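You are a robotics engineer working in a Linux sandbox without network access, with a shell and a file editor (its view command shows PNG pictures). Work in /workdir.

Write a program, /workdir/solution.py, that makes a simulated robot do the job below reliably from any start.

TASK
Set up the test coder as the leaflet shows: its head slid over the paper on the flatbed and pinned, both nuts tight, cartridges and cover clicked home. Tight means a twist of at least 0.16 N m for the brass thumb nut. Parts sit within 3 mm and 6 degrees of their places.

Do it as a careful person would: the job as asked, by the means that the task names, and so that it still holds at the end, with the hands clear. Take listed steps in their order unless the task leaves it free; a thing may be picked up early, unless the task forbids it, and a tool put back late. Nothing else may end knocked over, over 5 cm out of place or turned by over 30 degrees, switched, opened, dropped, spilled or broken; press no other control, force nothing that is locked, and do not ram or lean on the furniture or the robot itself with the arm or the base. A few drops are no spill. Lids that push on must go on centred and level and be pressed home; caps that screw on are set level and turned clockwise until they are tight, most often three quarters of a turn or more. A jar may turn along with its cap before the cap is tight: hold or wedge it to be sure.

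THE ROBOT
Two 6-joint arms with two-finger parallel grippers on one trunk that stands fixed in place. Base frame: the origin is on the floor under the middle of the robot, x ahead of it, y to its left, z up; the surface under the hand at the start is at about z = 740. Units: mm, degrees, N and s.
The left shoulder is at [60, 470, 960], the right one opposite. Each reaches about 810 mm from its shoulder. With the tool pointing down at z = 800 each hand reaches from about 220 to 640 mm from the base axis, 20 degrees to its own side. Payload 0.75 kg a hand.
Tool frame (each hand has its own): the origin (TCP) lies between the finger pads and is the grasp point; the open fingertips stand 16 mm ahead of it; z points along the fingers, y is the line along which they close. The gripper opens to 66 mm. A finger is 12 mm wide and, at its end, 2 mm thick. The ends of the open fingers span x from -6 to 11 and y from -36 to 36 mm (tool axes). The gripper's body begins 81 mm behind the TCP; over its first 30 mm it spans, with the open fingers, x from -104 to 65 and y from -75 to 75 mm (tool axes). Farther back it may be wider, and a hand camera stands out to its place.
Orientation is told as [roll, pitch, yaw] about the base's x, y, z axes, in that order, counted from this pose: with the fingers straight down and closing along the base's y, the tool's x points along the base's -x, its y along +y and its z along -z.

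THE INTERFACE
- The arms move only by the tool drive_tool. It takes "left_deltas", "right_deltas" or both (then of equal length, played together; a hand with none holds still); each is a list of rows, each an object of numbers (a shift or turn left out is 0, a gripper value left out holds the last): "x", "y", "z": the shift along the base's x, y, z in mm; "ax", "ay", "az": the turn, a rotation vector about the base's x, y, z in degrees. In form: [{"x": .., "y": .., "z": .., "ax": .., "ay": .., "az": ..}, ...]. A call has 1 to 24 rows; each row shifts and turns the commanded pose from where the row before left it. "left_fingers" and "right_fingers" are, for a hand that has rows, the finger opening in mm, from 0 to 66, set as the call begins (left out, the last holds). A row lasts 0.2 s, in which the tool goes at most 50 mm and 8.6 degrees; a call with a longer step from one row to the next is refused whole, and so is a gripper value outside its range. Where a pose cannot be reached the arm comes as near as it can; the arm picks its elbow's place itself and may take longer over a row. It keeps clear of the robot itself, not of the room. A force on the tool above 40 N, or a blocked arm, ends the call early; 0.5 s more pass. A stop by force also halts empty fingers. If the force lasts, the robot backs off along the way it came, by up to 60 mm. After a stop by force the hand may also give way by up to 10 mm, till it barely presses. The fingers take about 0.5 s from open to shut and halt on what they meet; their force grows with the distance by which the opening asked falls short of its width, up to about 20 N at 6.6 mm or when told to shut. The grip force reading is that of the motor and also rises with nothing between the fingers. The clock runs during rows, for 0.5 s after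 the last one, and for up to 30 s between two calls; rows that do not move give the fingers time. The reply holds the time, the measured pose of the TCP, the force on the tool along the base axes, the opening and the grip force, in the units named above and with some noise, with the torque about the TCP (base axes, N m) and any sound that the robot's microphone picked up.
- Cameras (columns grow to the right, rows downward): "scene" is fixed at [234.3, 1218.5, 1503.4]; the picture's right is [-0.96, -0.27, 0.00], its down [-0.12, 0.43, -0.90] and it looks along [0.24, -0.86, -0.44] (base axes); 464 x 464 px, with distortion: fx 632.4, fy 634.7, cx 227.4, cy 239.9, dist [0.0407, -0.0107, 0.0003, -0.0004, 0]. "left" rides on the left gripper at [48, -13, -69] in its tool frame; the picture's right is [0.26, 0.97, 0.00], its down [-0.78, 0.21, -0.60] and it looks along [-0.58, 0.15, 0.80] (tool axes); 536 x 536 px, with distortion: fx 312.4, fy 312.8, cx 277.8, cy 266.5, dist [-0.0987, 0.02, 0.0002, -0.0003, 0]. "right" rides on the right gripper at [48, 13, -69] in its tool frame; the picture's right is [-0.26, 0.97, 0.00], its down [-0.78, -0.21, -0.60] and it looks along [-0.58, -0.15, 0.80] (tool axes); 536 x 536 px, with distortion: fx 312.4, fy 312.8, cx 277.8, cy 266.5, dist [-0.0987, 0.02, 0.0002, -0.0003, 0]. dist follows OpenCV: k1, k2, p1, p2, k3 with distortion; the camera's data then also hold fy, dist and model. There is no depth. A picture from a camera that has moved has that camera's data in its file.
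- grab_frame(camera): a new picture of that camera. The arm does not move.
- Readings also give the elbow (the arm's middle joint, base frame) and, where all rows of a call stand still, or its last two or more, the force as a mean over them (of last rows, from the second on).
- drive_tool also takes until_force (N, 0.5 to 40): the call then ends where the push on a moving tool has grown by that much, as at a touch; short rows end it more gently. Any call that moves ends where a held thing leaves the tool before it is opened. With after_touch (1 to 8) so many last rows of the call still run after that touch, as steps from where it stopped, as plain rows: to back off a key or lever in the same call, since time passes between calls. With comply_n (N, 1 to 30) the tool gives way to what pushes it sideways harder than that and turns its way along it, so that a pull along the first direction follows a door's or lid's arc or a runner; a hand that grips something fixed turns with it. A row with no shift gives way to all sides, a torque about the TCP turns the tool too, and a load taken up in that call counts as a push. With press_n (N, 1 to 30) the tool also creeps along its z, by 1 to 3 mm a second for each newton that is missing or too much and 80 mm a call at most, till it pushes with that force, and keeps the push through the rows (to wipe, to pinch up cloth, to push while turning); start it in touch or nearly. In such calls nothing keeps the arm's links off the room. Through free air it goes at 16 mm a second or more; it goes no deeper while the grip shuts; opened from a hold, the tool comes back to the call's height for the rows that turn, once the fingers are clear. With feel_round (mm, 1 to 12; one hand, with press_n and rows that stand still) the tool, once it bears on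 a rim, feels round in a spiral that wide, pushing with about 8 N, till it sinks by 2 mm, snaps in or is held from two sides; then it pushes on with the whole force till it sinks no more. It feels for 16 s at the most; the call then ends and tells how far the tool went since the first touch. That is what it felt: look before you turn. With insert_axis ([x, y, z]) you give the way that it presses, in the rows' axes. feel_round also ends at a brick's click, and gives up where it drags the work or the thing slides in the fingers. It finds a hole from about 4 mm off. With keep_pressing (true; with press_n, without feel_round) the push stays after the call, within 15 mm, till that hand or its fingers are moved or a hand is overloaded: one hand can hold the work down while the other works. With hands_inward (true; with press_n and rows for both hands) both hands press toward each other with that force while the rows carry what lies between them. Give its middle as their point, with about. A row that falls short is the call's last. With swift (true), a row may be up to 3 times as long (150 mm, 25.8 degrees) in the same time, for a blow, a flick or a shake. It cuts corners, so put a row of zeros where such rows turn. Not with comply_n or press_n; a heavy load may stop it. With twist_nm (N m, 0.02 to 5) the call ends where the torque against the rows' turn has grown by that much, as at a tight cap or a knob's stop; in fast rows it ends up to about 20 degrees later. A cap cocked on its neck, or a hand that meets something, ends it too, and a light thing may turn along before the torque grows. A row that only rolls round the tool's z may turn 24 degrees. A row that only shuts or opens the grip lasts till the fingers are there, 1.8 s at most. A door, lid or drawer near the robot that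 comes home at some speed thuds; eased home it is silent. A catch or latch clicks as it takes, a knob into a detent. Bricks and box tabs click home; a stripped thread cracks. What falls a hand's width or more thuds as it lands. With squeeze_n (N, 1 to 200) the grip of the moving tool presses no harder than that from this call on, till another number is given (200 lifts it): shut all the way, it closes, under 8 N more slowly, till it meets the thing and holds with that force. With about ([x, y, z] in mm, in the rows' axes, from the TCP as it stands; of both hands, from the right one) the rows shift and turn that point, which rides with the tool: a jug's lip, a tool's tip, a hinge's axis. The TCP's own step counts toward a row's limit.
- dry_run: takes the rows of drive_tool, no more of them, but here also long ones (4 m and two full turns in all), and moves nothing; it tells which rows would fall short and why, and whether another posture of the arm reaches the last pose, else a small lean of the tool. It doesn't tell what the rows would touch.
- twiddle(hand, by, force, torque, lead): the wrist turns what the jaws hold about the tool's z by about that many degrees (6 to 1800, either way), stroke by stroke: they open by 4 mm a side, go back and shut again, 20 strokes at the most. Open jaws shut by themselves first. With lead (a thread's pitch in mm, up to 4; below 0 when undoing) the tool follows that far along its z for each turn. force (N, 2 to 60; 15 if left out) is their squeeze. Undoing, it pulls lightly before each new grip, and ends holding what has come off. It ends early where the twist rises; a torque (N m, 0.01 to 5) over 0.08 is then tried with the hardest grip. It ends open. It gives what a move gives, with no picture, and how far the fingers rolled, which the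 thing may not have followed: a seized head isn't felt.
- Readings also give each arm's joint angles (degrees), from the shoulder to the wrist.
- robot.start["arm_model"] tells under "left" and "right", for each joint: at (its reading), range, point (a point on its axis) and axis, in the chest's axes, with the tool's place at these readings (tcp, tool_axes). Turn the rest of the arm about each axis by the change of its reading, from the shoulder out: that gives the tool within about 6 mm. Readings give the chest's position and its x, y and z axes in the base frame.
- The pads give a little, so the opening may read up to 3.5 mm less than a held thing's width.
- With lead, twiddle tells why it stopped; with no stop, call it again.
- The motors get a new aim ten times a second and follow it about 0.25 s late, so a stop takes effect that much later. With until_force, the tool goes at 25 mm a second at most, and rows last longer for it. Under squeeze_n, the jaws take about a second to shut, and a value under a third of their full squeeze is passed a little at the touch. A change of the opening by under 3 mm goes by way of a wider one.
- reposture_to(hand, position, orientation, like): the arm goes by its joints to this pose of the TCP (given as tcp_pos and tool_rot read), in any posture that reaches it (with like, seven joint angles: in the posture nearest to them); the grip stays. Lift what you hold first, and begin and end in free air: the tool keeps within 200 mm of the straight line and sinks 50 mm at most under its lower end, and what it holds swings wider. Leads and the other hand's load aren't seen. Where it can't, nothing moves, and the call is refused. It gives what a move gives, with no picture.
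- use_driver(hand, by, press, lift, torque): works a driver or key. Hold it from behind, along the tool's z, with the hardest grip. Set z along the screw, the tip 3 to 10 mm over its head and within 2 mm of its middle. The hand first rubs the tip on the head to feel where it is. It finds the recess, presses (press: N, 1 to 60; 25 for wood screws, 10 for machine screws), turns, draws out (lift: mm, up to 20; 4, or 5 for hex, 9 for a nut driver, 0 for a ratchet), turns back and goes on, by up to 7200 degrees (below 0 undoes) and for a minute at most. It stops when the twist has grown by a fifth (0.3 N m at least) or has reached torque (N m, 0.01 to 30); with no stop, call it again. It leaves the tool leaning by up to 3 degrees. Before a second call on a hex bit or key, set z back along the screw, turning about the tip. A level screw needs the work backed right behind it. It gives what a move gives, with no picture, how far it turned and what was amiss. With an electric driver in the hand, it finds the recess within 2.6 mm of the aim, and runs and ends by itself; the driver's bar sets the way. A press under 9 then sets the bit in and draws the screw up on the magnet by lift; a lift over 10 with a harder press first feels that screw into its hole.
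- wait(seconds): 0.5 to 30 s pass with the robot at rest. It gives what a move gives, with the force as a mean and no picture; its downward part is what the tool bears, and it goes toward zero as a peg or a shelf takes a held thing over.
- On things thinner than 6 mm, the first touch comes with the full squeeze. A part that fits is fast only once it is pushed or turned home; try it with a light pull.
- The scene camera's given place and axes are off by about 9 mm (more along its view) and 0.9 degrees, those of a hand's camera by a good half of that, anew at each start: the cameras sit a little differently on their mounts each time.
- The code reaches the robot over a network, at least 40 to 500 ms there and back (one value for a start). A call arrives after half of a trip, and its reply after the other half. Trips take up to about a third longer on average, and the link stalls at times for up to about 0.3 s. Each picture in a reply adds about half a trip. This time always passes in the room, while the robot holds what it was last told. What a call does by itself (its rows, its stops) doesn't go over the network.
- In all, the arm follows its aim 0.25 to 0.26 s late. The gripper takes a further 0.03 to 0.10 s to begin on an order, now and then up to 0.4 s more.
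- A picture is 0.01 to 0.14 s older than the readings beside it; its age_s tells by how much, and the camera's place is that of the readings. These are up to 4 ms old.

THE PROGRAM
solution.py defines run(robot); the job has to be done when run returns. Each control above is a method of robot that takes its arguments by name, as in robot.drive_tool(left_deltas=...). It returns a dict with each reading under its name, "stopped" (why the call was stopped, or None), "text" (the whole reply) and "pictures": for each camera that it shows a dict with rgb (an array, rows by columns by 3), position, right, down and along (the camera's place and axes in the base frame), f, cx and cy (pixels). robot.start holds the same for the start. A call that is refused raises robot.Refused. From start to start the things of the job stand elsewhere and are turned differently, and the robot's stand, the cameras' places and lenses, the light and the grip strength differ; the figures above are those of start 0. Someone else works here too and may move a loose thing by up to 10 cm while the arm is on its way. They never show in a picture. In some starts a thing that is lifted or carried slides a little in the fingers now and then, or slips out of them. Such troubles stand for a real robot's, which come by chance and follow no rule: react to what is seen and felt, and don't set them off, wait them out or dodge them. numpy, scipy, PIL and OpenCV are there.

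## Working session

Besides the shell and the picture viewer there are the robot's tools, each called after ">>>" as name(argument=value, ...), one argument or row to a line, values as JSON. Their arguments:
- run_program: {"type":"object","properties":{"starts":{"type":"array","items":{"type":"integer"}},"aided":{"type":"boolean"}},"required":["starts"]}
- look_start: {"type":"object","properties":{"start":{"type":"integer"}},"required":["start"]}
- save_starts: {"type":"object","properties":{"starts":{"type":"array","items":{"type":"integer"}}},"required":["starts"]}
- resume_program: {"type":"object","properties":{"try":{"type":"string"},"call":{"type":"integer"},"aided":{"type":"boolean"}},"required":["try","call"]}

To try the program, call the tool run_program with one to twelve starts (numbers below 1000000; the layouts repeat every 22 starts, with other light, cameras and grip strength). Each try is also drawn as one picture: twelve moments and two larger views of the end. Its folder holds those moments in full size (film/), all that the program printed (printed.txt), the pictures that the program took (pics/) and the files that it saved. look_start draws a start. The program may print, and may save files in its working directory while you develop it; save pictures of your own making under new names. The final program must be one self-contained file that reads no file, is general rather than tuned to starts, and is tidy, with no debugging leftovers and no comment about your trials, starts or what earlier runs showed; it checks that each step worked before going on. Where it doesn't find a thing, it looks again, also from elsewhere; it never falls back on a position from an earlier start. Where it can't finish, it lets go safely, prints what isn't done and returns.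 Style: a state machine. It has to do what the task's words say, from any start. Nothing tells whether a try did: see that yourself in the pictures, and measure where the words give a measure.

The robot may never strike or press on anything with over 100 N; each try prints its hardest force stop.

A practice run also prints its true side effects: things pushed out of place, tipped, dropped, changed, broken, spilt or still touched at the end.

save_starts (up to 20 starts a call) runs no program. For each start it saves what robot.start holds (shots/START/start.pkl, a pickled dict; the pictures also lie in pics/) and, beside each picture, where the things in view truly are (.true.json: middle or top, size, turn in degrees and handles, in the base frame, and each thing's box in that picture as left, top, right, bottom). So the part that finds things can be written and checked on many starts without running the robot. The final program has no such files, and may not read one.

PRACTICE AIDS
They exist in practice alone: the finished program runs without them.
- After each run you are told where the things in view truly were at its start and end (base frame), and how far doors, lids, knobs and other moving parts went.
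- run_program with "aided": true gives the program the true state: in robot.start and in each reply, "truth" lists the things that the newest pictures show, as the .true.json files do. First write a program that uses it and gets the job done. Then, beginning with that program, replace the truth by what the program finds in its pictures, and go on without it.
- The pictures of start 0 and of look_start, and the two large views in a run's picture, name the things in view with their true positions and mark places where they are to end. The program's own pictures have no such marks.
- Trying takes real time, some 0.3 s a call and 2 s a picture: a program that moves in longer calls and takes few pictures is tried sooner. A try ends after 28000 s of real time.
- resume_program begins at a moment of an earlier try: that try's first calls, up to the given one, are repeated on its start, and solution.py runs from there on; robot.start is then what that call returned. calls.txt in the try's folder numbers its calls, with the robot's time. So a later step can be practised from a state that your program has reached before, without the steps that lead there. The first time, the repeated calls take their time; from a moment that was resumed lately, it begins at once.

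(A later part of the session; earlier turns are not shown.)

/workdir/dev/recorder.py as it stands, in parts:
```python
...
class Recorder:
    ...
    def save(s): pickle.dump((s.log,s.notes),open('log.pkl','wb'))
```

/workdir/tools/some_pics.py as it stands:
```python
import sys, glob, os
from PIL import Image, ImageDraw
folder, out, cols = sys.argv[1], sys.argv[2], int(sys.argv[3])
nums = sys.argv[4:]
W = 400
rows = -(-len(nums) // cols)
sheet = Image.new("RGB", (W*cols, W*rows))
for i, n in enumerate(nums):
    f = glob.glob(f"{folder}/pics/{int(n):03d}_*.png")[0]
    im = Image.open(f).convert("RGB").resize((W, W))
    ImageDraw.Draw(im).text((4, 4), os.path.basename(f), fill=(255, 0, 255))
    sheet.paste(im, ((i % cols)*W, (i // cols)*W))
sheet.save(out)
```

>>> run_program(
  starts=[1034,1035,1036,1037,1038,1039,1040,1041,1042,1043,1044],
)

```text
start 1034: the program ran to its end; ended at 1152 s after 551 calls; force stops 0; side effects: none; picture: runs/044_start1034/film.png
truly, at the start (base frame, mm): paper guide middle [455.0, -339.0, 748.0], turned -179.0 degrees; paper guide middle [368.0, -336.0, 748.0], turned -68.0 degrees; hold-down roller middle [512.0, -400.0, 760.0], turned -90.0 degrees; lock pin middle [513.0, -550.0, 750.0], turned 41.0 degrees; photo eye middle [323.0, -495.0, 764.0], turned 35.0 degrees; brass thumb nut middle [702.0, -384.0, 748.0], turned 137.0 degrees; brass thumb nut middle [665.0, -308.0, 748.0], turned -40.0 degrees; print cartridge middle [548.0, 191.0, 770.0], turned -59.0 degrees; print cartridge middle [330.0, 117.0, 770.0], turned 127.0 degrees; print cartridge middle [640.0, 74.0, 770.0], turned -120.0 degrees; head cover middle [376.0, 285.0, 765.0], turned 101.0 degrees; coder head middle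 [524.0, -3.0, 807.0], slid to 0.0 (shut 0.0, open 215.0)
truly, at the end (base frame, mm): paper guide middle [411.0, -211.0, 770.0], turned 90.0 degrees; paper guide middle [412.0, -88.0, 770.0], turned -90.0 degrees; hold-down roller middle [354.0, -149.0, 773.0], turned 90.0 degrees; photo eye middle [484.0, -92.0, 806.0], turned 124.0 degrees; brass thumb nut middle [395.0, -211.0, 786.0], turned -70.0 degrees; head cover middle [484.0, -150.0, 833.0], turned 90.0 degrees
truly, parts that move: coder head slides from 0 (shut) to 215 (open) mm: 0 at the start, 0 to 145.1 on the way, 144.9 at the end
The coder is set up.

start 1035: the program ran to its end; ended at 1025 s after 514 calls; force stops 0; side effects: none; picture: runs/044_start1035/film.png
truly, at the start (base frame, mm): paper guide middle [333.0, -373.0, 748.0], turned 64.0 degrees; paper guide middle [378.0, -305.0, 748.0], turned 75.0 degrees; hold-down roller middle [512.0, -300.0, 760.0], turned -90.0 degrees; lock pin middle [643.0, -318.0, 750.0], turned -8.0 degrees; photo eye middle [368.0, -254.0, 764.0], turned 136.0 degrees; brass thumb nut middle [721.0, -194.0, 748.0], turned 35.0 degrees; brass thumb nut middle [490.0, -427.0, 748.0], turned -162.0 degrees; print cartridge middle [509.0, 314.0, 770.0], turned 129.0 degrees; print cartridge middle [398.0, 329.0, 770.0], turned 41.0 degrees; print cartridge middle [498.0, 235.0, 770.0], turned -18.0 degrees; head cover middle [473.0, 468.0, 765.0], turned -32.0 degrees; coder head middle [524.0, 97.0, 807.0], slid to 0.0 (shut 0.0, open 215.0)
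truly, at the end (base frame, mm): paper guide middle [412.0, 11.0, 770.0], turned -90.0 degrees; paper guide middle [412.0, -110.0, 770.0], turned -90.0 degrees; hold-down roller middle [352.0, -50.0, 773.0], turned -90.0 degrees; lock pin middle [564.0, -51.0, 858.0], turned 165.0 degrees; photo eye middle [484.0, 6.0, 806.0], turned -60.0 degrees; brass thumb nut middle [395.0, -111.0, 786.0], turned 135.0 degrees; brass thumb nut middle [395.0, 11.0, 786.0], turned 111.0 degrees; head cover middle [484.0, -50.0, 833.0], turned 90.0 degrees
truly, parts that move: coder head slides from 0 (shut) to 215 (open) mm: 0 at the start, 0 to 146.7 on the way, 145.4 at the end
The coder is set up.

start 1036: the program ran to its end; ended at 1234 s after 532 calls; force stops 0; side effects: none; picture: runs/044_start1036/film.png
truly, at the start (base frame, mm): paper guide middle [663.0, -130.0, 748.0], turned -7.0 degrees; paper guide middle [328.0, -293.0, 748.0], turned -160.0 degrees; hold-down roller middle [462.0, -250.0, 760.0], turned -90.0 degrees; lock pin middle [386.0, -333.0, 750.0], turned -156.0 degrees; photo eye middle [685.0, -287.0, 764.0], turned 55.0 degrees; brass thumb nut middle [339.0, -416.0, 748.0], turned 151.0 degrees; brass thumb nut middle [374.0, -223.0, 748.0], turned -162.0 degrees; print cartridge middle [289.0, 411.0, 770.0], turned -166.0 degrees; print cartridge middle [295.0, 352.0, 770.0], turned -61.0 degrees; print cartridge middle [621.0, -31.0, 770.0], turned 38.0 degrees; head cover middle [471.0, 315.0, 765.0], turned -141.0 degrees; coder head middle [474.0, 147.0, 807.0], slid to 0.0 (shut 0.0, open 215.0)
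truly, at the end (base frame, mm): paper guide middle [361.0, -61.0, 770.0], turned 90.0 degrees; paper guide middle [360.0, 60.0, 770.0], turned -90.0 degrees; hold-down roller middle [304.0, 0.0, 773.0], turned 90.0 degrees; lock pin middle [515.0, 0.0, 858.0], turned 106.0 degrees; brass thumb nut middle [345.0, 61.0, 786.0], turned 18.0 degrees; brass thumb nut middle [345.0, -61.0, 786.0], turned -96.0 degrees; head cover middle [434.0, 0.0, 833.0], turned 90.0 degrees
truly, parts that move: coder head slides from 0 (shut) to 215 (open) mm: 0 at the start, 0 to 145.6 on the way, 145 at the end
The coder is set up.

start 1037: the program ran to its end; ended at 1281 s after 543 calls; force stops 0; side effects: none; picture: runs/044_start1037/film.png
truly, at the start (base frame, mm): paper guide middle [602.0, -327.0, 748.0], turned 93.0 degrees; paper guide middle [392.0, -374.0, 748.0], turned 104.0 degrees; hold-down roller middle [462.0, -450.0, 760.0], turned -90.0 degrees; photo eye middle [333.0, -417.0, 764.0], turned -99.0 degrees; brass thumb nut middle [396.0, -518.0, 748.0], turned -112.0 degrees; brass thumb nut middle [679.0, -498.0, 748.0], turned -164.0 degrees; print cartridge middle [550.0, 103.0, 770.0], turned 32.0 degrees; print cartridge middle [348.0, 102.0, 770.0], turned -26.0 degrees; print cartridge middle [672.0, -112.0, 770.0], turned 87.0 degrees; head cover middle [432.0, 259.0, 765.0], turned -137.0 degrees; coder head middle [474.0, -53.0, 807.0], slid to 0.0 (shut 0.0, open 215.0)
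truly, at the end (base frame, mm): paper guide middle [362.0, -261.0, 770.0], turned 90.0 degrees; paper guide middle [361.0, -139.0, 770.0], turned 90.0 degrees; hold-down roller middle [304.0, -200.0, 773.0], turned -90.0 degrees; brass thumb nut middle [345.0, -261.0, 786.0], turned 33.0 degrees; print cartridge middle [434.0, -176.0, 804.0], turned -90.0 degrees; head cover middle [434.0, -200.0, 833.0], turned 90.0 degrees; coder head middle [474.0, -198.0, 807.0], slid to 145.0 (shut 0.0, open 215.0)
truly, parts that move: coder head slides from 0 (shut) to 215 (open) mm: 0 at the start, 0 to 145.1 on the way, 145 at the end
The coder is set up.

start 1038: the program ran to its end; ended at 994 s after 473 calls; force stops 6, the hardest at 46 N; side effects: none; picture: runs/044_start1038/film.png
truly, at the start (base frame, mm): paper guide middle [325.0, -268.0, 748.0], turned 82.0 degrees; paper guide middle [409.0, -325.0, 748.0], turned 59.0 degrees; hold-down roller middle [512.0, -350.0, 760.0], turned -90.0 degrees; lock pin middle [642.0, -364.0, 750.0], turned -85.0 degrees; photo eye middle [695.0, -438.0, 764.0], turned 158.0 degrees; brass thumb nut middle [382.0, -532.0, 748.0], turned 44.0 degrees; brass thumb nut middle [391.0, -383.0, 748.0], turned 36.0 degrees; print cartridge middle [641.0, 19.0, 770.0], turned 82.0 degrees; print cartridge middle [378.0, 245.0, 770.0], turned 151.0 degrees; print cartridge middle [498.0, 328.0, 770.0], turned -130.0 degrees; head cover middle [542.0, 201.0, 765.0], turned -9.0 degrees; coder head middle [524.0, 47.0, 807.0], slid to 0.0 (shut 0.0, open 215.0)
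truly, at the end (base frame, mm): paper guide middle [411.0, -39.0, 770.0], turned -90.0 degrees; paper guide middle [411.0, -161.0, 770.0], turned -90.0 degrees; hold-down roller middle [352.0, -100.0, 773.0], turned 90.0 degrees; photo eye middle [695.0, -438.0, 764.0], turned 158.0 degrees; brass thumb nut middle [395.0, -161.0, 786.0], turned -138.0 degrees; brass thumb nut middle [395.0, -39.0, 786.0], turned 109.0 degrees; print cartridge middle [645.0, 48.0, 750.0], turned -57.0 degrees; print cartridge middle [378.0, 245.0, 770.0], turned 151.0 degrees; print cartridge middle [498.0, 328.0, 770.0], turned -130.0 degrees; head cover middle [542.0, 201.0, 765.0], turned -9.0 degrees
truly, parts that move: coder head slides from 0 (shut) to 215 (open) mm: 0 at the start, 0 to 145.5 on the way, 145 at the end
Giving up: the black cartridge cannot be taken where it seems to lie
Not done: black cartridge, blue cartridge, red cartridge, cover, photo eye

start 1039: the program ran to its end; ended at 968 s after 508 calls; force stops 0; side effects: none; picture: runs/044_start1039/film.png
truly, at the start (base frame, mm): paper guide middle [721.0, -245.0, 748.0], turned 19.0 degrees; paper guide middle [346.0, -416.0, 748.0], turned 130.0 degrees; hold-down roller middle [462.0, -250.0, 760.0], turned -90.0 degrees; lock pin middle [383.0, -177.0, 750.0], turned -89.0 degrees; photo eye middle [597.0, -219.0, 764.0], turned 118.0 degrees; brass thumb nut middle [398.0, -313.0, 748.0], turned -138.0 degrees; brass thumb nut middle [379.0, -197.0, 748.0], turned 107.0 degrees; print cartridge middle [447.0, 284.0, 770.0], turned -19.0 degrees; print cartridge middle [325.0, 504.0, 770.0], turned -36.0 degrees; print cartridge middle [383.0, 441.0, 770.0], turned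 109.0 degrees; head cover middle [328.0, 312.0, 765.0], turned 134.0 degrees; coder head middle [474.0, 147.0, 807.0], slid to 0.0 (shut 0.0, open 215.0)
truly, at the end (base frame, mm): paper guide middle [361.0, -62.0, 770.0], turned 90.0 degrees; paper guide middle [361.0, 61.0, 770.0], turned -90.0 degrees; hold-down roller middle [304.0, 1.0, 773.0], turned 90.0 degrees; photo eye middle [434.0, 56.0, 806.0], turned -60.0 degrees; brass thumb nut middle [345.0, 61.0, 786.0], turned 165.0 degrees; brass thumb nut middle [345.0, -61.0, 786.0], turned 25.0 degrees; head cover middle [434.0, 0.0, 834.0], turned 89.0 degrees
truly, parts that move: coder head slides from 0 (shut) to 215 (open) mm: 0 at the start, 0 to 145.6 on the way, 145.4 at the end
The coder is set up.

start 1040: the program ran to its end; ended at 1032 s after 499 calls; force stops 0; side effects: none; picture: runs/044_start1040/film.png
truly, at the start (base frame, mm): paper guide middle [395.0, -314.0, 748.0], turned 157.0 degrees; paper guide middle [637.0, -191.0, 748.0], turned 45.0 degrees; hold-down roller middle [462.0, -350.0, 760.0], turned -90.0 degrees; lock pin middle [461.0, -505.0, 750.0], turned -26.0 degrees; photo eye middle [268.0, -222.0, 764.0], turned -47.0 degrees; brass thumb nut middle [377.0, -539.0, 748.0], turned -158.0 degrees; brass thumb nut middle [311.0, -326.0, 748.0], turned 60.0 degrees; print cartridge middle [342.0, 245.0, 770.0], turned 126.0 degrees; print cartridge middle [366.0, 176.0, 770.0], turned 50.0 degrees; print cartridge middle [630.0, 25.0, 770.0], turned 36.0 degrees; head cover middle [508.0, 232.0, 765.0], turned 119.0 degrees; coder head middle [474.0, 47.0, 807.0], slid to 0.0 (shut 0.0, open 215.0)
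truly, at the end (base frame, mm): paper guide middle [362.0, -38.0, 770.0], turned -90.0 degrees; paper guide middle [360.0, -161.0, 770.0], turned 90.0 degrees; hold-down roller middle [303.0, -101.0, 773.0], turned -90.0 degrees; lock pin middle [514.0, -100.0, 858.0], turned 61.0 degrees; photo eye middle [434.0, -42.0, 806.0], turned 28.0 degrees; brass thumb nut middle [345.0, -161.0, 786.0], turned 165.0 degrees; brass thumb nut middle [345.0, -39.0, 786.0], turned -142.0 degrees; head cover middle [434.0, -100.0, 833.0], turned 90.0 degrees
truly, parts that move: coder head slides from 0 (shut) to 215 (open) mm: 0 at the start, 0 to 145.7 on the way, 144.9 at the end
The coder is set up.

start 1041: the program ran to its end; ended at 1180 s after 543 calls; force stops 0; side effects: none; picture: runs/044_start1041/film.png
truly, at the start (base frame, mm): paper guide middle [351.0, -349.0, 748.0], turned -162.0 degrees; paper guide middle [626.0, -230.0, 748.0], turned -37.0 degrees; hold-down roller middle [462.0, -300.0, 760.0], turned -90.0 degrees; lock pin middle [598.0, 33.0, 750.0], turned -124.0 degrees; photo eye middle [331.0, -447.0, 764.0], turned 20.0 degrees; brass thumb nut middle [360.0, -225.0, 748.0], turned -127.0 degrees; brass thumb nut middle [309.0, -258.0, 748.0], turned -177.0 degrees; print cartridge middle [504.0, 229.0, 770.0], turned 174.0 degrees; print cartridge middle [437.0, 243.0, 770.0], turned 76.0 degrees; print cartridge middle [385.0, 347.0, 770.0], turned -110.0 degrees; head cover middle [539.0, 311.0, 765.0], turned 1.0 degrees; coder head middle [474.0, 97.0, 807.0], slid to 0.0 (shut 0.0, open 215.0)
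truly, at the end (base frame, mm): paper guide middle [361.0, 12.0, 770.0], turned -90.0 degrees; paper guide middle [360.0, -111.0, 770.0], turned -90.0 degrees; hold-down roller middle [303.0, -50.0, 773.0], turned 90.0 degrees; photo eye middle [434.0, 7.0, 806.0], turned 108.0 degrees; brass thumb nut middle [345.0, -111.0, 786.0], turned -133.0 degrees; brass thumb nut middle [345.0, 11.0, 786.0], turned -32.0 degrees; head cover middle [434.0, -50.0, 833.0], turned 90.0 degrees
truly, parts that move: coder head slides from 0 (shut) to 215 (open) mm: 0 at the start, 0 to 146 on the way, 145 at the end
The coder is set up.

start 1042: the program ran to its end; ended at 971 s after 497 calls; force stops 0; side effects: none; picture: runs/044_start1042/film.png
truly, at the start (base frame, mm): paper guide middle [609.0, -273.0, 748.0], turned 163.0 degrees; paper guide middle [366.0, -184.0, 748.0], turned -73.0 degrees; hold-down roller middle [462.0, -250.0, 760.0], turned -90.0 degrees; lock pin middle [283.0, -170.0, 750.0], turned 99.0 degrees; photo eye middle [426.0, -391.0, 764.0], turned 43.0 degrees; brass thumb nut middle [374.0, -351.0, 748.0], turned 168.0 degrees; brass thumb nut middle [668.0, -217.0, 748.0], turned -154.0 degrees; print cartridge middle [414.0, 286.0, 770.0], turned -71.0 degrees; print cartridge middle [487.0, 323.0, 770.0], turned 26.0 degrees; print cartridge middle [317.0, 456.0, 770.0], turned 86.0 degrees; head cover middle [431.0, 479.0, 765.0], turned 91.0 degrees; coder head middle [474.0, 147.0, 807.0], slid to 0.0 (shut 0.0, open 215.0)
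truly, at the end (base frame, mm): paper guide middle [361.0, 61.0, 770.0], turned 90.0 degrees; paper guide middle [361.0, -61.0, 770.0], turned 90.0 degrees; hold-down roller middle [303.0, 1.0, 773.0], turned -90.0 degrees; lock pin middle [515.0, 0.0, 858.0], turned 91.0 degrees; photo eye middle [434.0, 56.0, 806.0], turned -32.0 degrees; brass thumb nut middle [345.0, 61.0, 786.0], turned -26.0 degrees; brass thumb nut middle [345.0, -61.0, 786.0], turned 178.0 degrees; head cover middle [434.0, 0.0, 833.0], turned 90.0 degrees
truly, parts that move: coder head slides from 0 (shut) to 215 (open) mm: 0 at the start, 0 to 146.3 on the way, 145.2 at the end
The coder is set up.

start 1043: the program ran to its end; ended at 1035 s after 493 calls; force stops 0; side effects: none; picture: runs/044_start1043/film.png
truly, at the start (base frame, mm): paper guide middle [284.0, -84.0, 748.0], turned 117.0 degrees; paper guide middle [322.0, -210.0, 748.0], turned 93.0 degrees; hold-down roller middle [462.0, -150.0, 760.0], turned -90.0 degrees; lock pin middle [316.0, -303.0, 750.0], turned -124.0 degrees; photo eye middle [568.0, -223.0, 764.0], turned -94.0 degrees; brass thumb nut middle [394.0, -68.0, 748.0], turned 96.0 degrees; brass thumb nut middle [321.0, -164.0, 748.0], turned 76.0 degrees; print cartridge middle [339.0, 384.0, 770.0], turned 150.0 degrees; print cartridge middle [597.0, 297.0, 770.0], turned 96.0 degrees; print cartridge middle [314.0, 609.0, 770.0], turned -37.0 degrees; head cover middle [563.0, 396.0, 765.0], turned 87.0 degrees; coder head middle [474.0, 247.0, 807.0], slid to 0.0 (shut 0.0, open 215.0)
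truly, at the end (base frame, mm): paper guide middle [361.0, 160.0, 770.0], turned -90.0 degrees; paper guide middle [361.0, 39.0, 770.0], turned -90.0 degrees; hold-down roller middle [302.0, 99.0, 773.0], turned -90.0 degrees; lock pin middle [515.0, 100.0, 858.0], turned 118.0 degrees; photo eye middle [434.0, 157.0, 806.0], turned -79.0 degrees; brass thumb nut middle [345.0, 39.0, 786.0], turned -164.0 degrees; brass thumb nut middle [345.0, 161.0, 786.0], turned -97.0 degrees; head cover middle [434.0, 100.0, 833.0], turned 90.0 degrees
truly, parts that move: coder head slides from 0 (shut) to 215 (open) mm: 0 at the start, 0 to 145.3 on the way, 144.9 at the end
The coder is set up.

start 1044: the program ran to its end; ended at 980 s after 497 calls; force stops 0; side effects: none; picture: runs/044_start1044/film.png
truly, at the start (base frame, mm): paper guide middle [395.0, -260.0, 748.0], turned 88.0 degrees; paper guide middle [427.0, -346.0, 748.0], turned 14.0 degrees; hold-down roller middle [512.0, -300.0, 760.0], turned -90.0 degrees; lock pin middle [389.0, -205.0, 750.0], turned 31.0 degrees; photo eye middle [321.0, -180.0, 764.0], turned -104.0 degrees; brass thumb nut middle [678.0, -201.0, 748.0], turned -180.0 degrees; brass thumb nut middle [307.0, -228.0, 748.0], turned 142.0 degrees; print cartridge middle [692.0, 175.0, 770.0], turned 150.0 degrees; print cartridge middle [299.0, 97.0, 770.0], turned 4.0 degrees; print cartridge middle [437.0, 243.0, 770.0], turned -3.0 degrees; head cover middle [617.0, 363.0, 765.0], turned 32.0 degrees; coder head middle [524.0, 97.0, 807.0], slid to 0.0 (shut 0.0, open 215.0)
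truly, at the end (base frame, mm): paper guide middle [411.0, -111.0, 770.0], turned -90.0 degrees; paper guide middle [411.0, 12.0, 770.0], turned -90.0 degrees; hold-down roller middle [354.0, -49.0, 773.0], turned 90.0 degrees; lock pin middle [564.0, -50.0, 858.0], turned 92.0 degrees; photo eye middle [484.0, 8.0, 806.0], turned -105.0 degrees; brass thumb nut middle [395.0, -111.0, 786.0], turned 119.0 degrees; brass thumb nut middle [395.0, 11.0, 786.0], turned -75.0 degrees; head cover middle [484.0, -50.0, 833.0], turned 90.0 degrees
truly, parts that move: coder head slides from 0 (shut) to 215 (open) mm: 0 at the start, 0 to 145.6 on the way, 144.7 at the end
The coder is set up.
```

```bash
cd /workdir; cat > tools/end_pics.py <<'EOF'
import sys, glob, os
from PIL import Image, ImageDraw
run, out = sys.argv[1], sys.argv[2]
starts = sys.argv[3:]
W, cols = 300, 6
sheet = Image.new("RGB", (W*cols, W*-(-2*len(starts)//cols)))
i = 0
for s in starts:
    fs = sorted((f for f in glob.glob(f"runs/{run}_start{s}/pics/*.png") if "scene" not in f), key=lambda f: int(os.path.basename(f).split('_')[0]))
    for f in fs[-2:]:
        im = Image.open(f).convert("RGB").resize((W, W), Image.LANCZOS)
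        ImageDraw.Draw(im).text((4, 4), f"{s} {os.path.basename(f)}", fill=(255, 0, 255))
        sheet.paste(im, (i % cols*W, i//cols*W)); i += 1
sheet.save(out)
EOF
python3 tools/end_pics.py 044 /tmp/e.png 1034 1035 1036 1037 1039 1040 1041 1042 1043 1044; ls runs/044_start1038/pics | grep png | sed 's/.png//' | tail -n +50 | tr '\n' ' '
```

```text
259_right 268_right 277_right 288_right 300_right 306_right 308_right 313_right 315_right 317_right 319_right 322_right 324_right 327_left 329_left 333_right 338_right 340_right 342_right 350_left 354_left 356_left 358_left 360_left 362_left 364_left 368_right 371_left 377_left 379_left 383_left 416_left 425_right 431_right 433_right 437_right 439_right 452_right 463_right 465_right 474_right 477_right 483_right 485_right 488_right 490_right 499_right 505_left 509_left 511_left 513_left 516_left 518_left 520_left 
```

View /tmp/e.png

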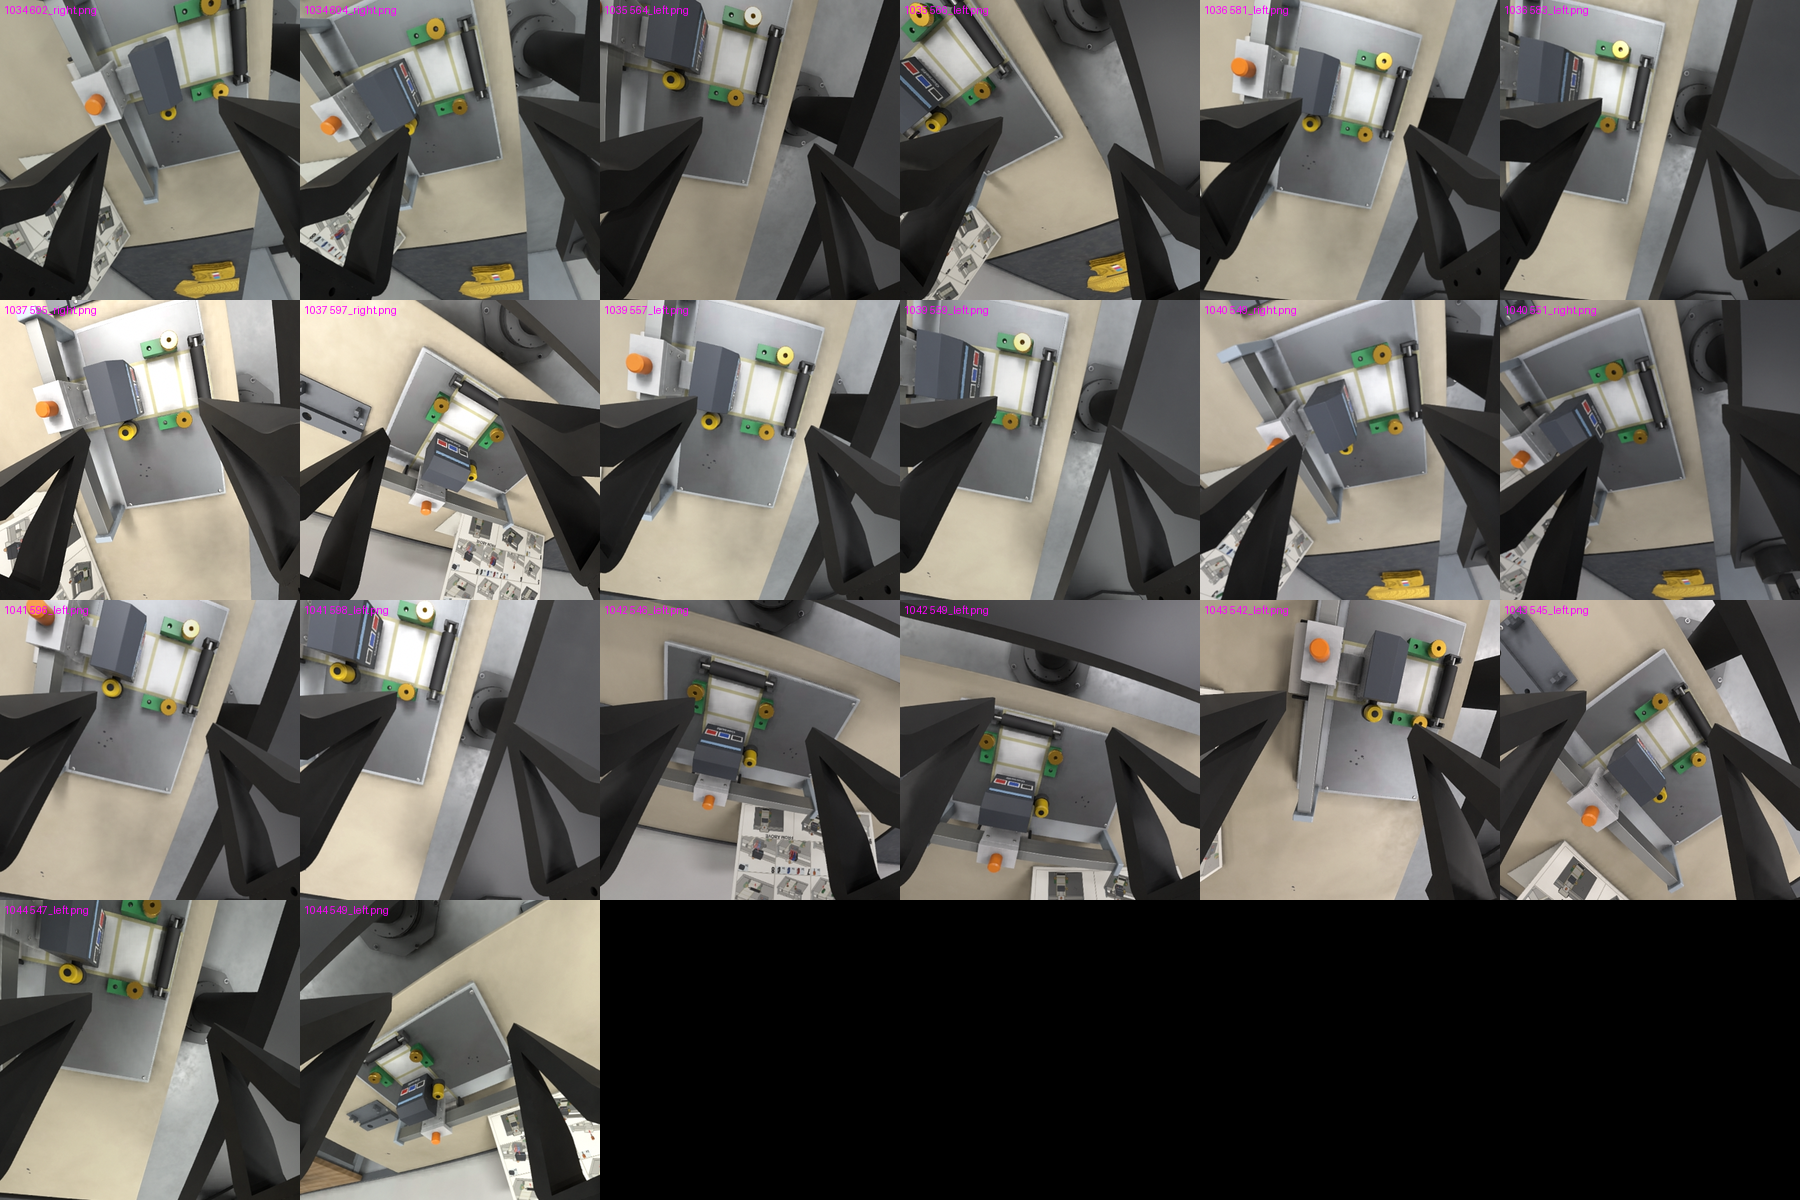

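```bash
cd /workdir; sed -i 's/^W = 400/W = int(os.environ.get("W", 400))/' tools/some_pics.py; W=320 python3 tools/some_pics.py runs/044_start1038 /tmp/a.png 6 333 342 350 354 356 358 360 362 364 368 371 377 379 383 416 425 505 509; sed -n 285,385p runs/044_start1038/calls.txt | awk '{printf "%s:%s%s ", $1,$2,($4=="grab_frame"?"G":"")}'
```

```text
285:552.9 286:556.5 287:556.5G 288:560.4 289:560.4G 290:578.1 291:581.3 292:581.4G 293:583.1 294:584.6 295:586.0 296:587.2 297:587.2G 298:589.3 299:589.3G 300:595.8 301:595.9G 302:597.5 303:599.3 304:601.3 305:603.3 306:608.6 307:613.0 308:613.1G 309:614.6 310:616.6 311:619.3 312:619.4G 313:621.4 314:621.4G 315:624.1 316:624.2G 317:627.2 318:627.3G 319:632.4 320:632.5G 321:634.9 322:634.9G 323:639.8 324:643.6 325:643.6G 326:657.4 327:661.8 328:661.8G 329:663.6 330:664.9 331:666.7 332:668.1 333:669.2 334:669.3G 335:671.4 336:671.4G 337:677.6 338:679.8 339:679.8G 340:681.6 341:684.2 342:685.9 343:687.5 344:689.6 345:691.2 346:692.8 347:694.4 348:695.8 349:697.8 350:699.3 351:701.3 352:703.7 353:705.7 354:708.1 355:710.1 356:712.5 357:714.5 358:716.8 359:718.9 360:721.2 361:723.2 362:725.6 363:727.6 364:730.0 365:732.0 366:734.4 367:736.3 368:742.8 369:748.1 370:749.3 371:749.3G 372:751.0 373:752.5 374:753.5 375:755.5 376:759.7 377:765.1 378:767.1 379:767.1G 380:769.0 381:770.6 382:772.0 383:773.3 384:774.5 385:774.5G 
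```

View /tmp/a.png

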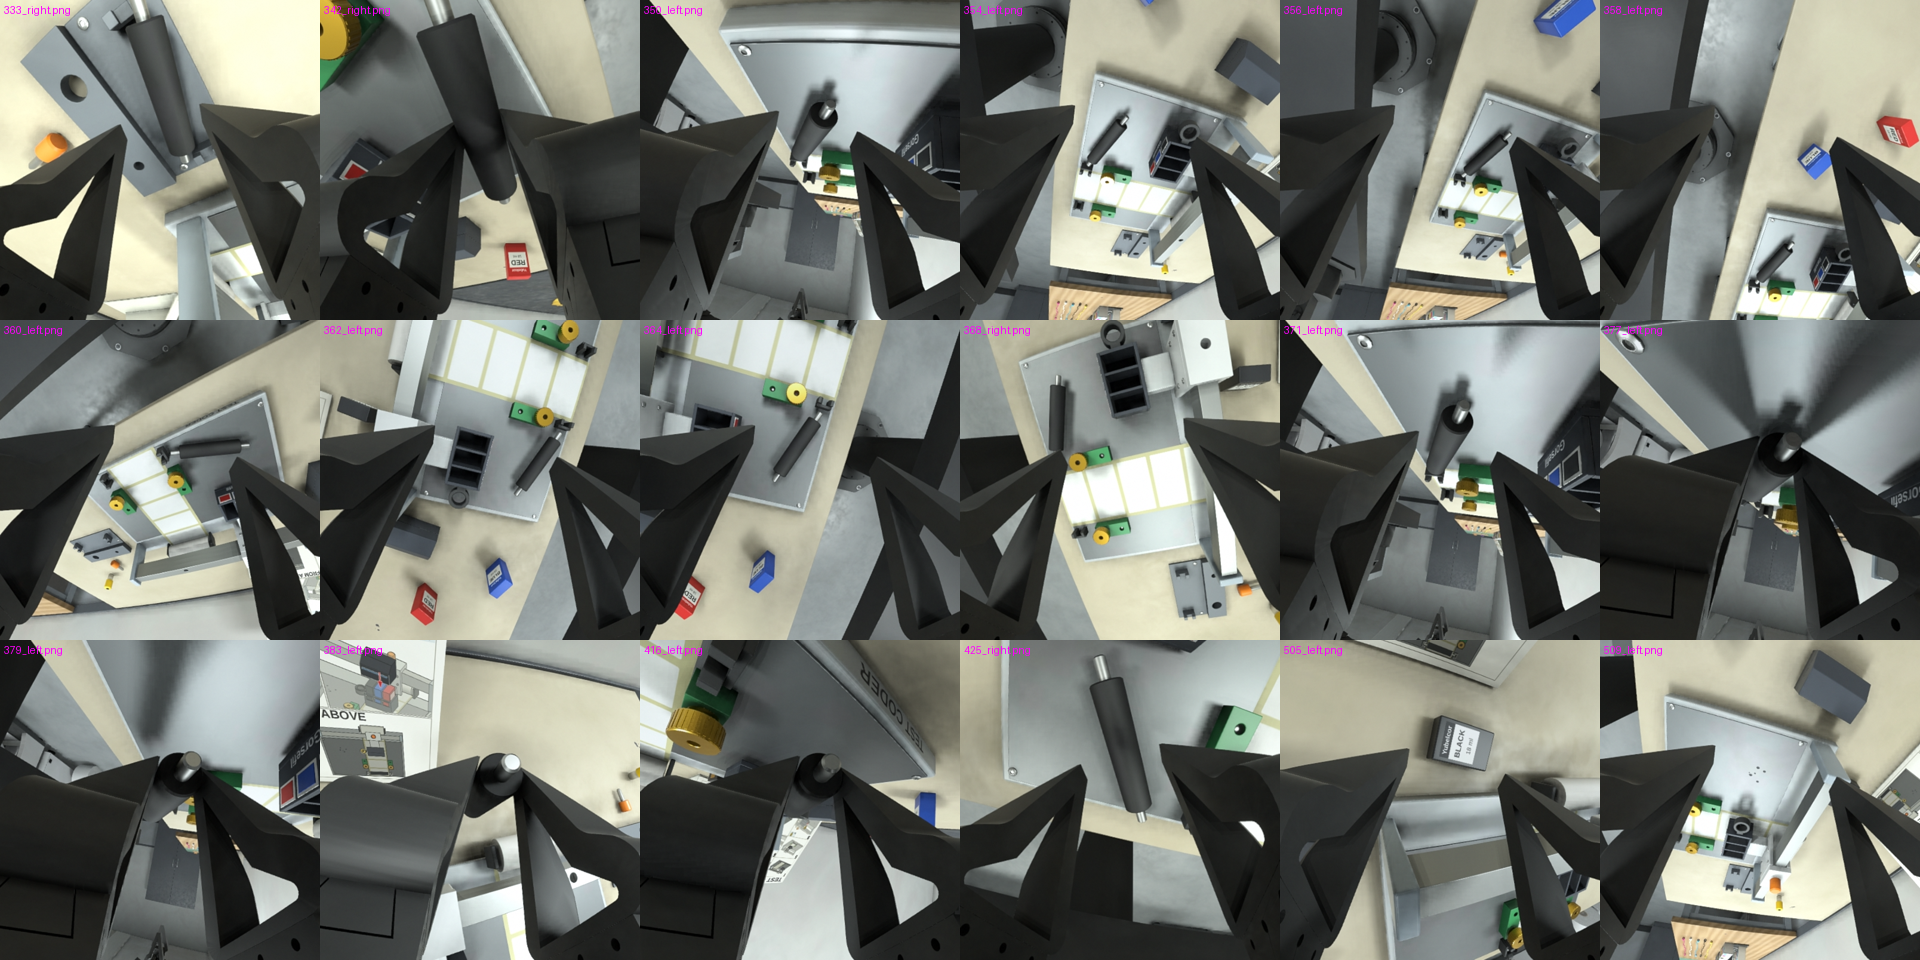

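```bash
cd /workdir; sed -n 1,66p src/p8_plan.py; sed -n '/^def within_range/,/^def free_spots/p' src/p8_plan.py
```

```text
from p7_parts import *  # local
# ---------------------------------------------------------------------------------------------
# The scene, free space and the choice of grasps.
# ---------------------------------------------------------------------------------------------

HOVER, LET_GO = 45.0, 9.0
SPARE_OPENINGS = ((20, 0), (10, 1.0))
FINGER_ROOM, BODY_ROOM, ARM_ROOM, FAR = 1.5, 3.0, 42.0, 30.0
COARSE, FINE = 22, 9  # the pitch of the points that stand for the hand's body
RAKE_TIP = np.array([0, -60.5, 11])  # in the roller's frame
RAKE_GAP, RAKE_STROKE, RAKE_HOVER = 7.0, 80.0, 68.0
TRUNK_EDGE = np.array([180.0, 848.0])  # x and z within which the robot keeps its hands from its trunk


@functools.lru_cache
def hand_points(name, pitch=COARSE):
    """Points over the shut hand in its tool frame, how each moves as it opens, and the room that each needs."""
    sections = np.array(FINGER_SECTIONS)[::-1]
    rows = []
    for z in (16, 11, 5, -2, -10, -19, -28, -38, -48, -58, -68):
        x0, x1, y0, y1 = (np.interp(z, sections[:, 0], sections[:, k]) for k in range(1, 5))
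        ring = [(x, y) for x in np.linspace(x0, x1, 3 if z > -15 else 4) for y in (y0, y1)]
        rows += [(x, side * y, z, 0, side / 2, 0, FINGER_ROOM) for x, y in ring for side in (1, -1)]
    for frame, box in BODY_BOXES + ((MOUNTS[name], CAMERA_BOX),):
        spans = np.reshape(box, (3, 2))
        points = grid(*(np.linspace(a, b, int((b - a) / pitch) + 2) for a, b in spans))
        rows += [(*point, 0, 0, 0, BODY_ROOM) for point in apply(frame, points[(points[:, :, None] == spans).any((1, 2))])]
    rows = np.array(rows)
    return rows[:, :3], rows[:, 3:6], rows[:, 6]


class Obstacles:
    """Convex solids on the table."""

    def __init__(self, shapes):
        self.shapes = shapes
        self.solids = [planes for shape in shapes for planes in shape.solids]
        self.boxes = [(c.min(0), c.max(0)) for shape in shapes for c in shape.corners]

    def gaps(self, X, cap=FAR):
        """How far each point lies from the solids and the table, up to the cap."""
        flat = X.reshape(-1, 3)
        gaps = np.minimum(flat[:, 2], cap)
        x, y, z = flat.T.copy()
        low, high = flat.min(0) - cap, flat.max(0) + cap
        for planes, (a, b) in zip(self.solids, self.boxes):
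            if (a < high).all() and (b > low).all():
                near = np.flatnonzero((z < b[2] + cap) & (x > a[0] - cap) & (x < b[0] + cap)
                                      & (y > a[1] - cap) & (y < b[1] + cap))
                gaps[near] = np.minimum(gaps[near], (flat[near] @ planes[:, :3].T + planes[:, 3]).max(1))
        return gaps.reshape(X.shape[:-1])

    def room(self, arm, q, opening, load=None, pitch=COARSE):
        """The least spare room round the arm at each of the joint vectors q."""
        points, spreads, needs = hand_points(arm.name, pitch)
        points = points + np.multiply.outer(opening, spreads)
        if load is not None:
            points, needs = np.vstack([points, load]), np.r_[needs, np.zeros(len(load))]
        chain = arm.calibration.chain(q)
        tools = arm.calibration.base @ chain.tool
        hand = self.gaps(points @ np.swapaxes(tools[:, :3, :3], 1, 2) + tools[:, None, :3, 3]) - needs
        forearm = apply(arm.calibration.base, np.linspace(chain.elbow, chain.wrist, 7, axis=1))
        read = Chain(q, arm.side).tool[:, ::2]
        from_trunk = (points @ np.swapaxes(read[:, :, :3], 1, 2) + read[:, None, :, 3] - TRUNK_EDGE).max(2)
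        return np.min([hand.min(1), from_trunk.min(1), self.gaps(forearm, ARM_ROOM + FAR).min(1) - ARM_ROOM], 0)

def within_range(q):
    """Whether the joints can take these angles; near full stretch the shoulder needs more range to spare."""
    with np.errstate(invalid="ignore"):
        spare = 0.3 * np.maximum(0, 35 - q[..., 2])
        return ((q > JOINT_LOW) & (q < JOINT_HIGH)).all(-1) & (q[..., 1] < JOINT_HIGH[1] - spare)


def strain(q):
    """A cost for postures near full stretch, a straight wrist or a joint's end."""
    beyond = np.c_[q[:, 1] - 64, 48 - q[:, 2], 30 - q[:, 4], q[:, 4] - 114, np.abs(q[:, 5]) - 155]
    return np.square(np.maximum(0, beyond) / (4, 14, 10, 8, 12)).sum(1)


def raised(T, height):
    T = T.copy()
    T[..., 2, 3] += height
    return T


def reach_costs(arm, tools):
    """What it costs the arm to stand at each tool pose; infinite where it cannot."""
    q = arm.calibration.joints(tools)
    lean = np.arccos(np.clip(-tools[:, 2, 2], -1, 1)) / RAD
    return np.where(within_range(q) & (lean < 80), (lean / 30) ** 2 + strain(q), np.inf)


def way_costs(arm, obstacles, tools, opening, ways, load=None, pitch=COARSE):
    """What it costs to come to each tool pose from the end of its way; infinite where it is barred."""
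    stops = np.array([tools] * 3)
    stops[..., :3, 3] += np.multiply.outer((0, 0.45, 1), np.broadcast_to(ways, (len(tools), 3)))
    costs = np.maximum(reach_costs(arm, stops[0]), reach_costs(arm, stops[2]))
    q = arm.calibration.joints(stops)
    index = np.flatnonzero(np.isfinite(costs) & (np.ptp(q[:, :, 3:], axis=0).max(1) < 60))
    room = np.full(len(index), FAR)
    for postures in q:
        if len(index):
            room = np.minimum(room, obstacles.room(arm, postures[index], opening, load, pitch))
            index, room = index[room > 0], room[room > 0]
    result = np.full(len(tools), np.inf)
    result[index] = costs[index] + 2 * np.exp(-room / 2) + 0.3 * np.exp(-room / 10)
    return result


class Move:
    """A tool pose at which a hand takes or leaves a part, and the way from there to free air."""

    def __init__(self, cost, hand=None, tool=None, way=None, opening=None, grasp=None, place=None):
        self.cost, self.hand, self.tool, self.way = cost, hand, tool, way
        self.opening, self.grasp, self.place = opening, grasp, place


NO_MOVE = Move(np.inf)


def cheapest(moves):
    return min(moves, key=lambda move: move.cost, default=NO_MOVE)


def pick_moves(hand, obstacles, kind, T, grasps):
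    """For each grasp, the best way to take a part that lies at T."""
    best = [NO_MOVE] * len(grasps)
    places = T @ kind.twins
    tools = places @ np.array([grasp.pose for grasp in grasps])[:, None]
    widths = np.array([grasp.width for grasp in grasps])
    usable = (np.abs(tools[..., 2, 1]) < kind.level_grip) & (tools[..., 2, 2] < -0.2)
    for width, (spare, price), upward in itertools.product(set(widths), SPARE_OPENINGS, (False, True)):
        opening, least = min(width + spare, OPEN), price + 0.2 * upward + max(0, width + 12 - OPEN) / 3
        wanting = np.array([move.cost > least + grasp.cost + 1.0 for move, grasp in zip(best, grasps)])
        rows, columns = np.nonzero(usable & (wanting & (widths == width))[:, None])
        if len(rows):
            chosen = tools[rows, columns]
            ways = HOVER * (np.tile(EZ, (len(rows), 1)) if upward else -chosen[:, :3, 2])
            costs = least + way_costs(hand, obstacles, chosen, opening, ways)
            for k in np.flatnonzero(np.isfinite(costs)):
                grasp = grasps[rows[k]]
                if costs[k] + grasp.cost < best[rows[k]].cost:
                    best[rows[k]] = Move(costs[k] + grasp.cost, hand, chosen[k], ways[k], opening, grasp,
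                                         places[columns[k]])
    return best


def rough_move(hand, obstacles, part, seed):
    """The best way to take a part askew, or off the middle of the fingers, so that it comes to them as they shut.

    A trial is a row of: slew and tilt of the closing axis, lean, offset along that axis, how much
    less deep the fingers go, their spare opening, and the slopes of the way out along x and y.
    """
    low, high = np.array([(-36, -28, -75, -21, 0, 6, -1.2, -1.2), (36, 28, 75, 21, 4, 44, 1.2, 1.2)])
    grips = np.array([(*apply(T, point), np.arctan2(*(T[1::-1, :3] @ axis)) / RAD + flip, width, cost)
                      for T in part.pose @ part.kind.twins for point, axis, width, cost in part.kind.grips
                      for flip in (90, -90) if abs(T[2, :3] @ axis) < 0.14])
    if not len(grips):
        return NO_MOVE
    with_part = Obstacles(obstacles.shapes + [part.shape])

    def poses(grip, trial):
        heading = about(2, grip[:, 3] + trial[:, 0])
        tools = np.tile(np.eye(4), (len(trial), 1, 1))
        tools[:, :3, :3] = heading @ about(0, trial[:, 1]) @ about(1, trial[:, 2]) @ FINGERS_DOWN
        pinch = grip[:, :3] + trial[:, 3:4] * heading[:, :, 1]
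        tools[:, :3, 3] = pinch - (tools[:, :3, :3] @ (PINCH + np.outer(trial[:, 4], EZ))[:, :, None])[:, :, 0]
        ways = HOVER * unit(np.c_[trial[:, 6:], np.ones(len(trial))])
        return tools, ways, np.minimum(grip[:, 4] + trial[:, 5], OPEN), pinch

    def costs(grip, trial, shares, pitch):
        tools, ways, openings, _ = poses(grip, trial)
        stops = np.array([tools] * len(shares))
        stops[..., :3, 3] += np.multiply.outer(shares, ways)
        total = np.max([reach_costs(hand, each) for each in stops], 0) / 2
        total[openings < grip[:, 4] + 2 * np.abs(trial[:, 3]) + 4] = np.inf
        index = np.flatnonzero(np.isfinite(total))
        for some in np.array_split(index, len(index) // 500 + 1) if len(index) else ():
            postures, widths = hand.calibration.joints(stops[:, some]), grip[some, 4]
            room = np.min([with_part.room(hand, q, openings[some], None, pitch) for q in postures]
                          + [obstacles.room(hand, postures[0], each) for each in (widths, (widths + openings[some]) / 2)], 0)
            total[some] += 4 * np.exp(-np.maximum(room, -1) / 2) + 6 * np.maximum(0, -1 - room)
        rise = trial[:, 3] * np.sin(trial[:, 1] * RAD)
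        flaws = np.c_[trial[:, :2], trial[:, 3:5], rise, trial[:, 6:]] / (20, 14, 12, 3.5, 2.5, 1.5, 1.5)
        return total + grip[:, 5] + np.square(flaws).sum(1)

    chance = np.random.default_rng(seed)
    grip, trial = grips[chance.integers(len(grips), size=60000)], chance.uniform(low, high, (60000, 8))
    trial[:, 6:] = 0
    cost = costs(grip, trial, (0,), COARSE)
    if not np.isfinite(cost).any():
        return NO_MOVE
    best = np.argsort(cost)[:32]
    grip, trial, shares = grip[best], trial[best], (0, 0.15, 0.35, 0.65, 1)
    for reach, kept in zip(np.geomspace(0.14, 0.01, 24), np.geomspace(32, 3, 24).astype(int)):
        near = trial[:, None] + reach * (high - low) * chance.normal(size=(len(trial), 30, 8)) * (np.arange(30) > 0)[:, None]
        near = np.clip(near, low, high)
        cost = costs(np.repeat(grip, 30, 0), near.reshape(-1, 8), shares, FINE).reshape(-1, 30)
        best = np.argsort(cost.min(1))[:kept]
        grip, trial, cost = grip[best], near[best, cost[best].argmin(1)], cost[best].min(1)
    tool, way, opening, pinch = (each[0] for each in poses(grip, trial))
    centred = shifted(part.pose, pinch - grip[0, :3])
    move = Move(cost[0], hand, tool, way, opening, Grasp(inverse(centred) @ tool, grip[0, 4], is_rough=True), part.pose)
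    move.trial, move.grip, move.room = trial[0], apply(inverse(part.pose), grip[0, :3]), with_part.room(hand, hand.calibration.joints(tool[None]), opening)[0]  # dev
    return move


def place_moves(hand, obstacles, places, grasps, lead):
    """For each grasp, the best way to set a part down at one of the places, from straight above."""
    best = [NO_MOVE] * len(grasps)
    tools = places @ np.array([grasp.pose for grasp in grasps])[:, None]
    widths = np.array([grasp.width for grasp in grasps])
    way = (lead + 15) * EZ
    for width in set(widths):
        rows, columns = np.nonzero((tools[..., 2, 2] < -0.2) & (widths == width)[:, None])
        costs = way_costs(hand, obstacles, tools[rows, columns], width + LET_GO, way) if len(rows) else []
        for k in np.flatnonzero(np.isfinite(costs)):
            if costs[k] < best[rows[k]].cost:
                best[rows[k]] = Move(costs[k], hand, tools[rows[k], columns[k]], way, width + LET_GO, grasps[rows[k]],
                                     places[columns[k]])
    return best


def seat_moves(hand, obstacles, place, seat, grasps):
    """For each grasp, the best way to seat a part. A nut must be held along its axis, by an arm that is at ease."""
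    moves = place_moves(hand, obstacles, place @ seat.kind.twins, grasps, seat.lead)
    if seat.kind is NUT:
        moves = [NO_MOVE if grasp.pose[2, 2] > -0.997 else move for grasp, move in zip(grasps, moves)]
        for move in moves:
            move.cost += 4 * strain(hand.calibration.joints(move.tool[None]))[0] if move.cost < np.inf else 0
    return moves


def rake_moves(hand, scene, part, grasps):
    """For each grasp, the best way to draw a part along the rail toward the hand's side with the upright roller."""
    way = -hand.side * EY
    obstacles, angles = scene.obstacles(part), grid((0, 2.5, 5), np.arange(-15, 16, 5), np.arange(0, 360, 5))
    swept = apply(part.pose, part.kind.skin) + np.multiply.outer(np.linspace(0, RAKE_STROKE, 6), way)[:, None]
    is_free = obstacles.gaps(swept + 8 * EZ).min() > 3
    turns = about(0, hand.side * angles[:, 0]) @ about(1, angles[:, 1]) @ about(2, angles[:, 2]) @ ALONG_Y[:3, :3]
    back = ((part.middle - apply(part.pose, part.kind.points)) @ way).max() + RAKE_TIP[2] + RAKE_GAP
    places = np.tile(np.eye(4), (len(turns), 1, 1))
    places[:, :3, :3], places[:, :3, 3] = turns, part.middle * (1, 1, 0) - back * way + 6 * EZ - turns @ RAKE_TIP
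    moves = [NO_MOVE] * len(grasps)
    for k, grasp in enumerate(grasps):
        if is_free and np.linalg.norm(apply(grasp.pose, PINCH) - RAKE_TIP) > 95 and -0.9 < grasp.pose[1, 2] < -0.5:
            tools, load = places @ grasp.pose, apply(inverse(grasp.pose), ROLLER.skin)
            costs = np.max([way_costs(hand, obstacles, tools, grasp.width, each, load, FINE)
                            for each in (RAKE_STROKE * way, RAKE_HOVER * EZ)], 0) + np.square(angles[:, 0] / 6)
            best = costs.argmin()
            moves[k] = Move(costs[best], hand, tools[best], way, grasp.width, grasp, places[best])
    return moves


def head_move(hand, scene, target, grasp):
    """The move that grips the head with this grasp, at what it costs along the way to the target."""
    opening, costs = grasp.width + 12, []
    for head_y in (target, (scene.head_y + target) / 2, scene.head_y):
        tool = shifted(grasp.pose, head_y * EY)
        if reach_costs(hand, tool[None])[0] == np.inf:
            return NO_MOVE
        costs.append(way_costs(hand, scene.with_head_at(head_y).obstacles(), tool[None], opening, HOVER * EZ)[0])
    return Move(np.mean(costs) + grasp.cost, hand, tool, HOVER * EZ, opening, grasp)


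def free_spots(scene, obstacles, radius):
```

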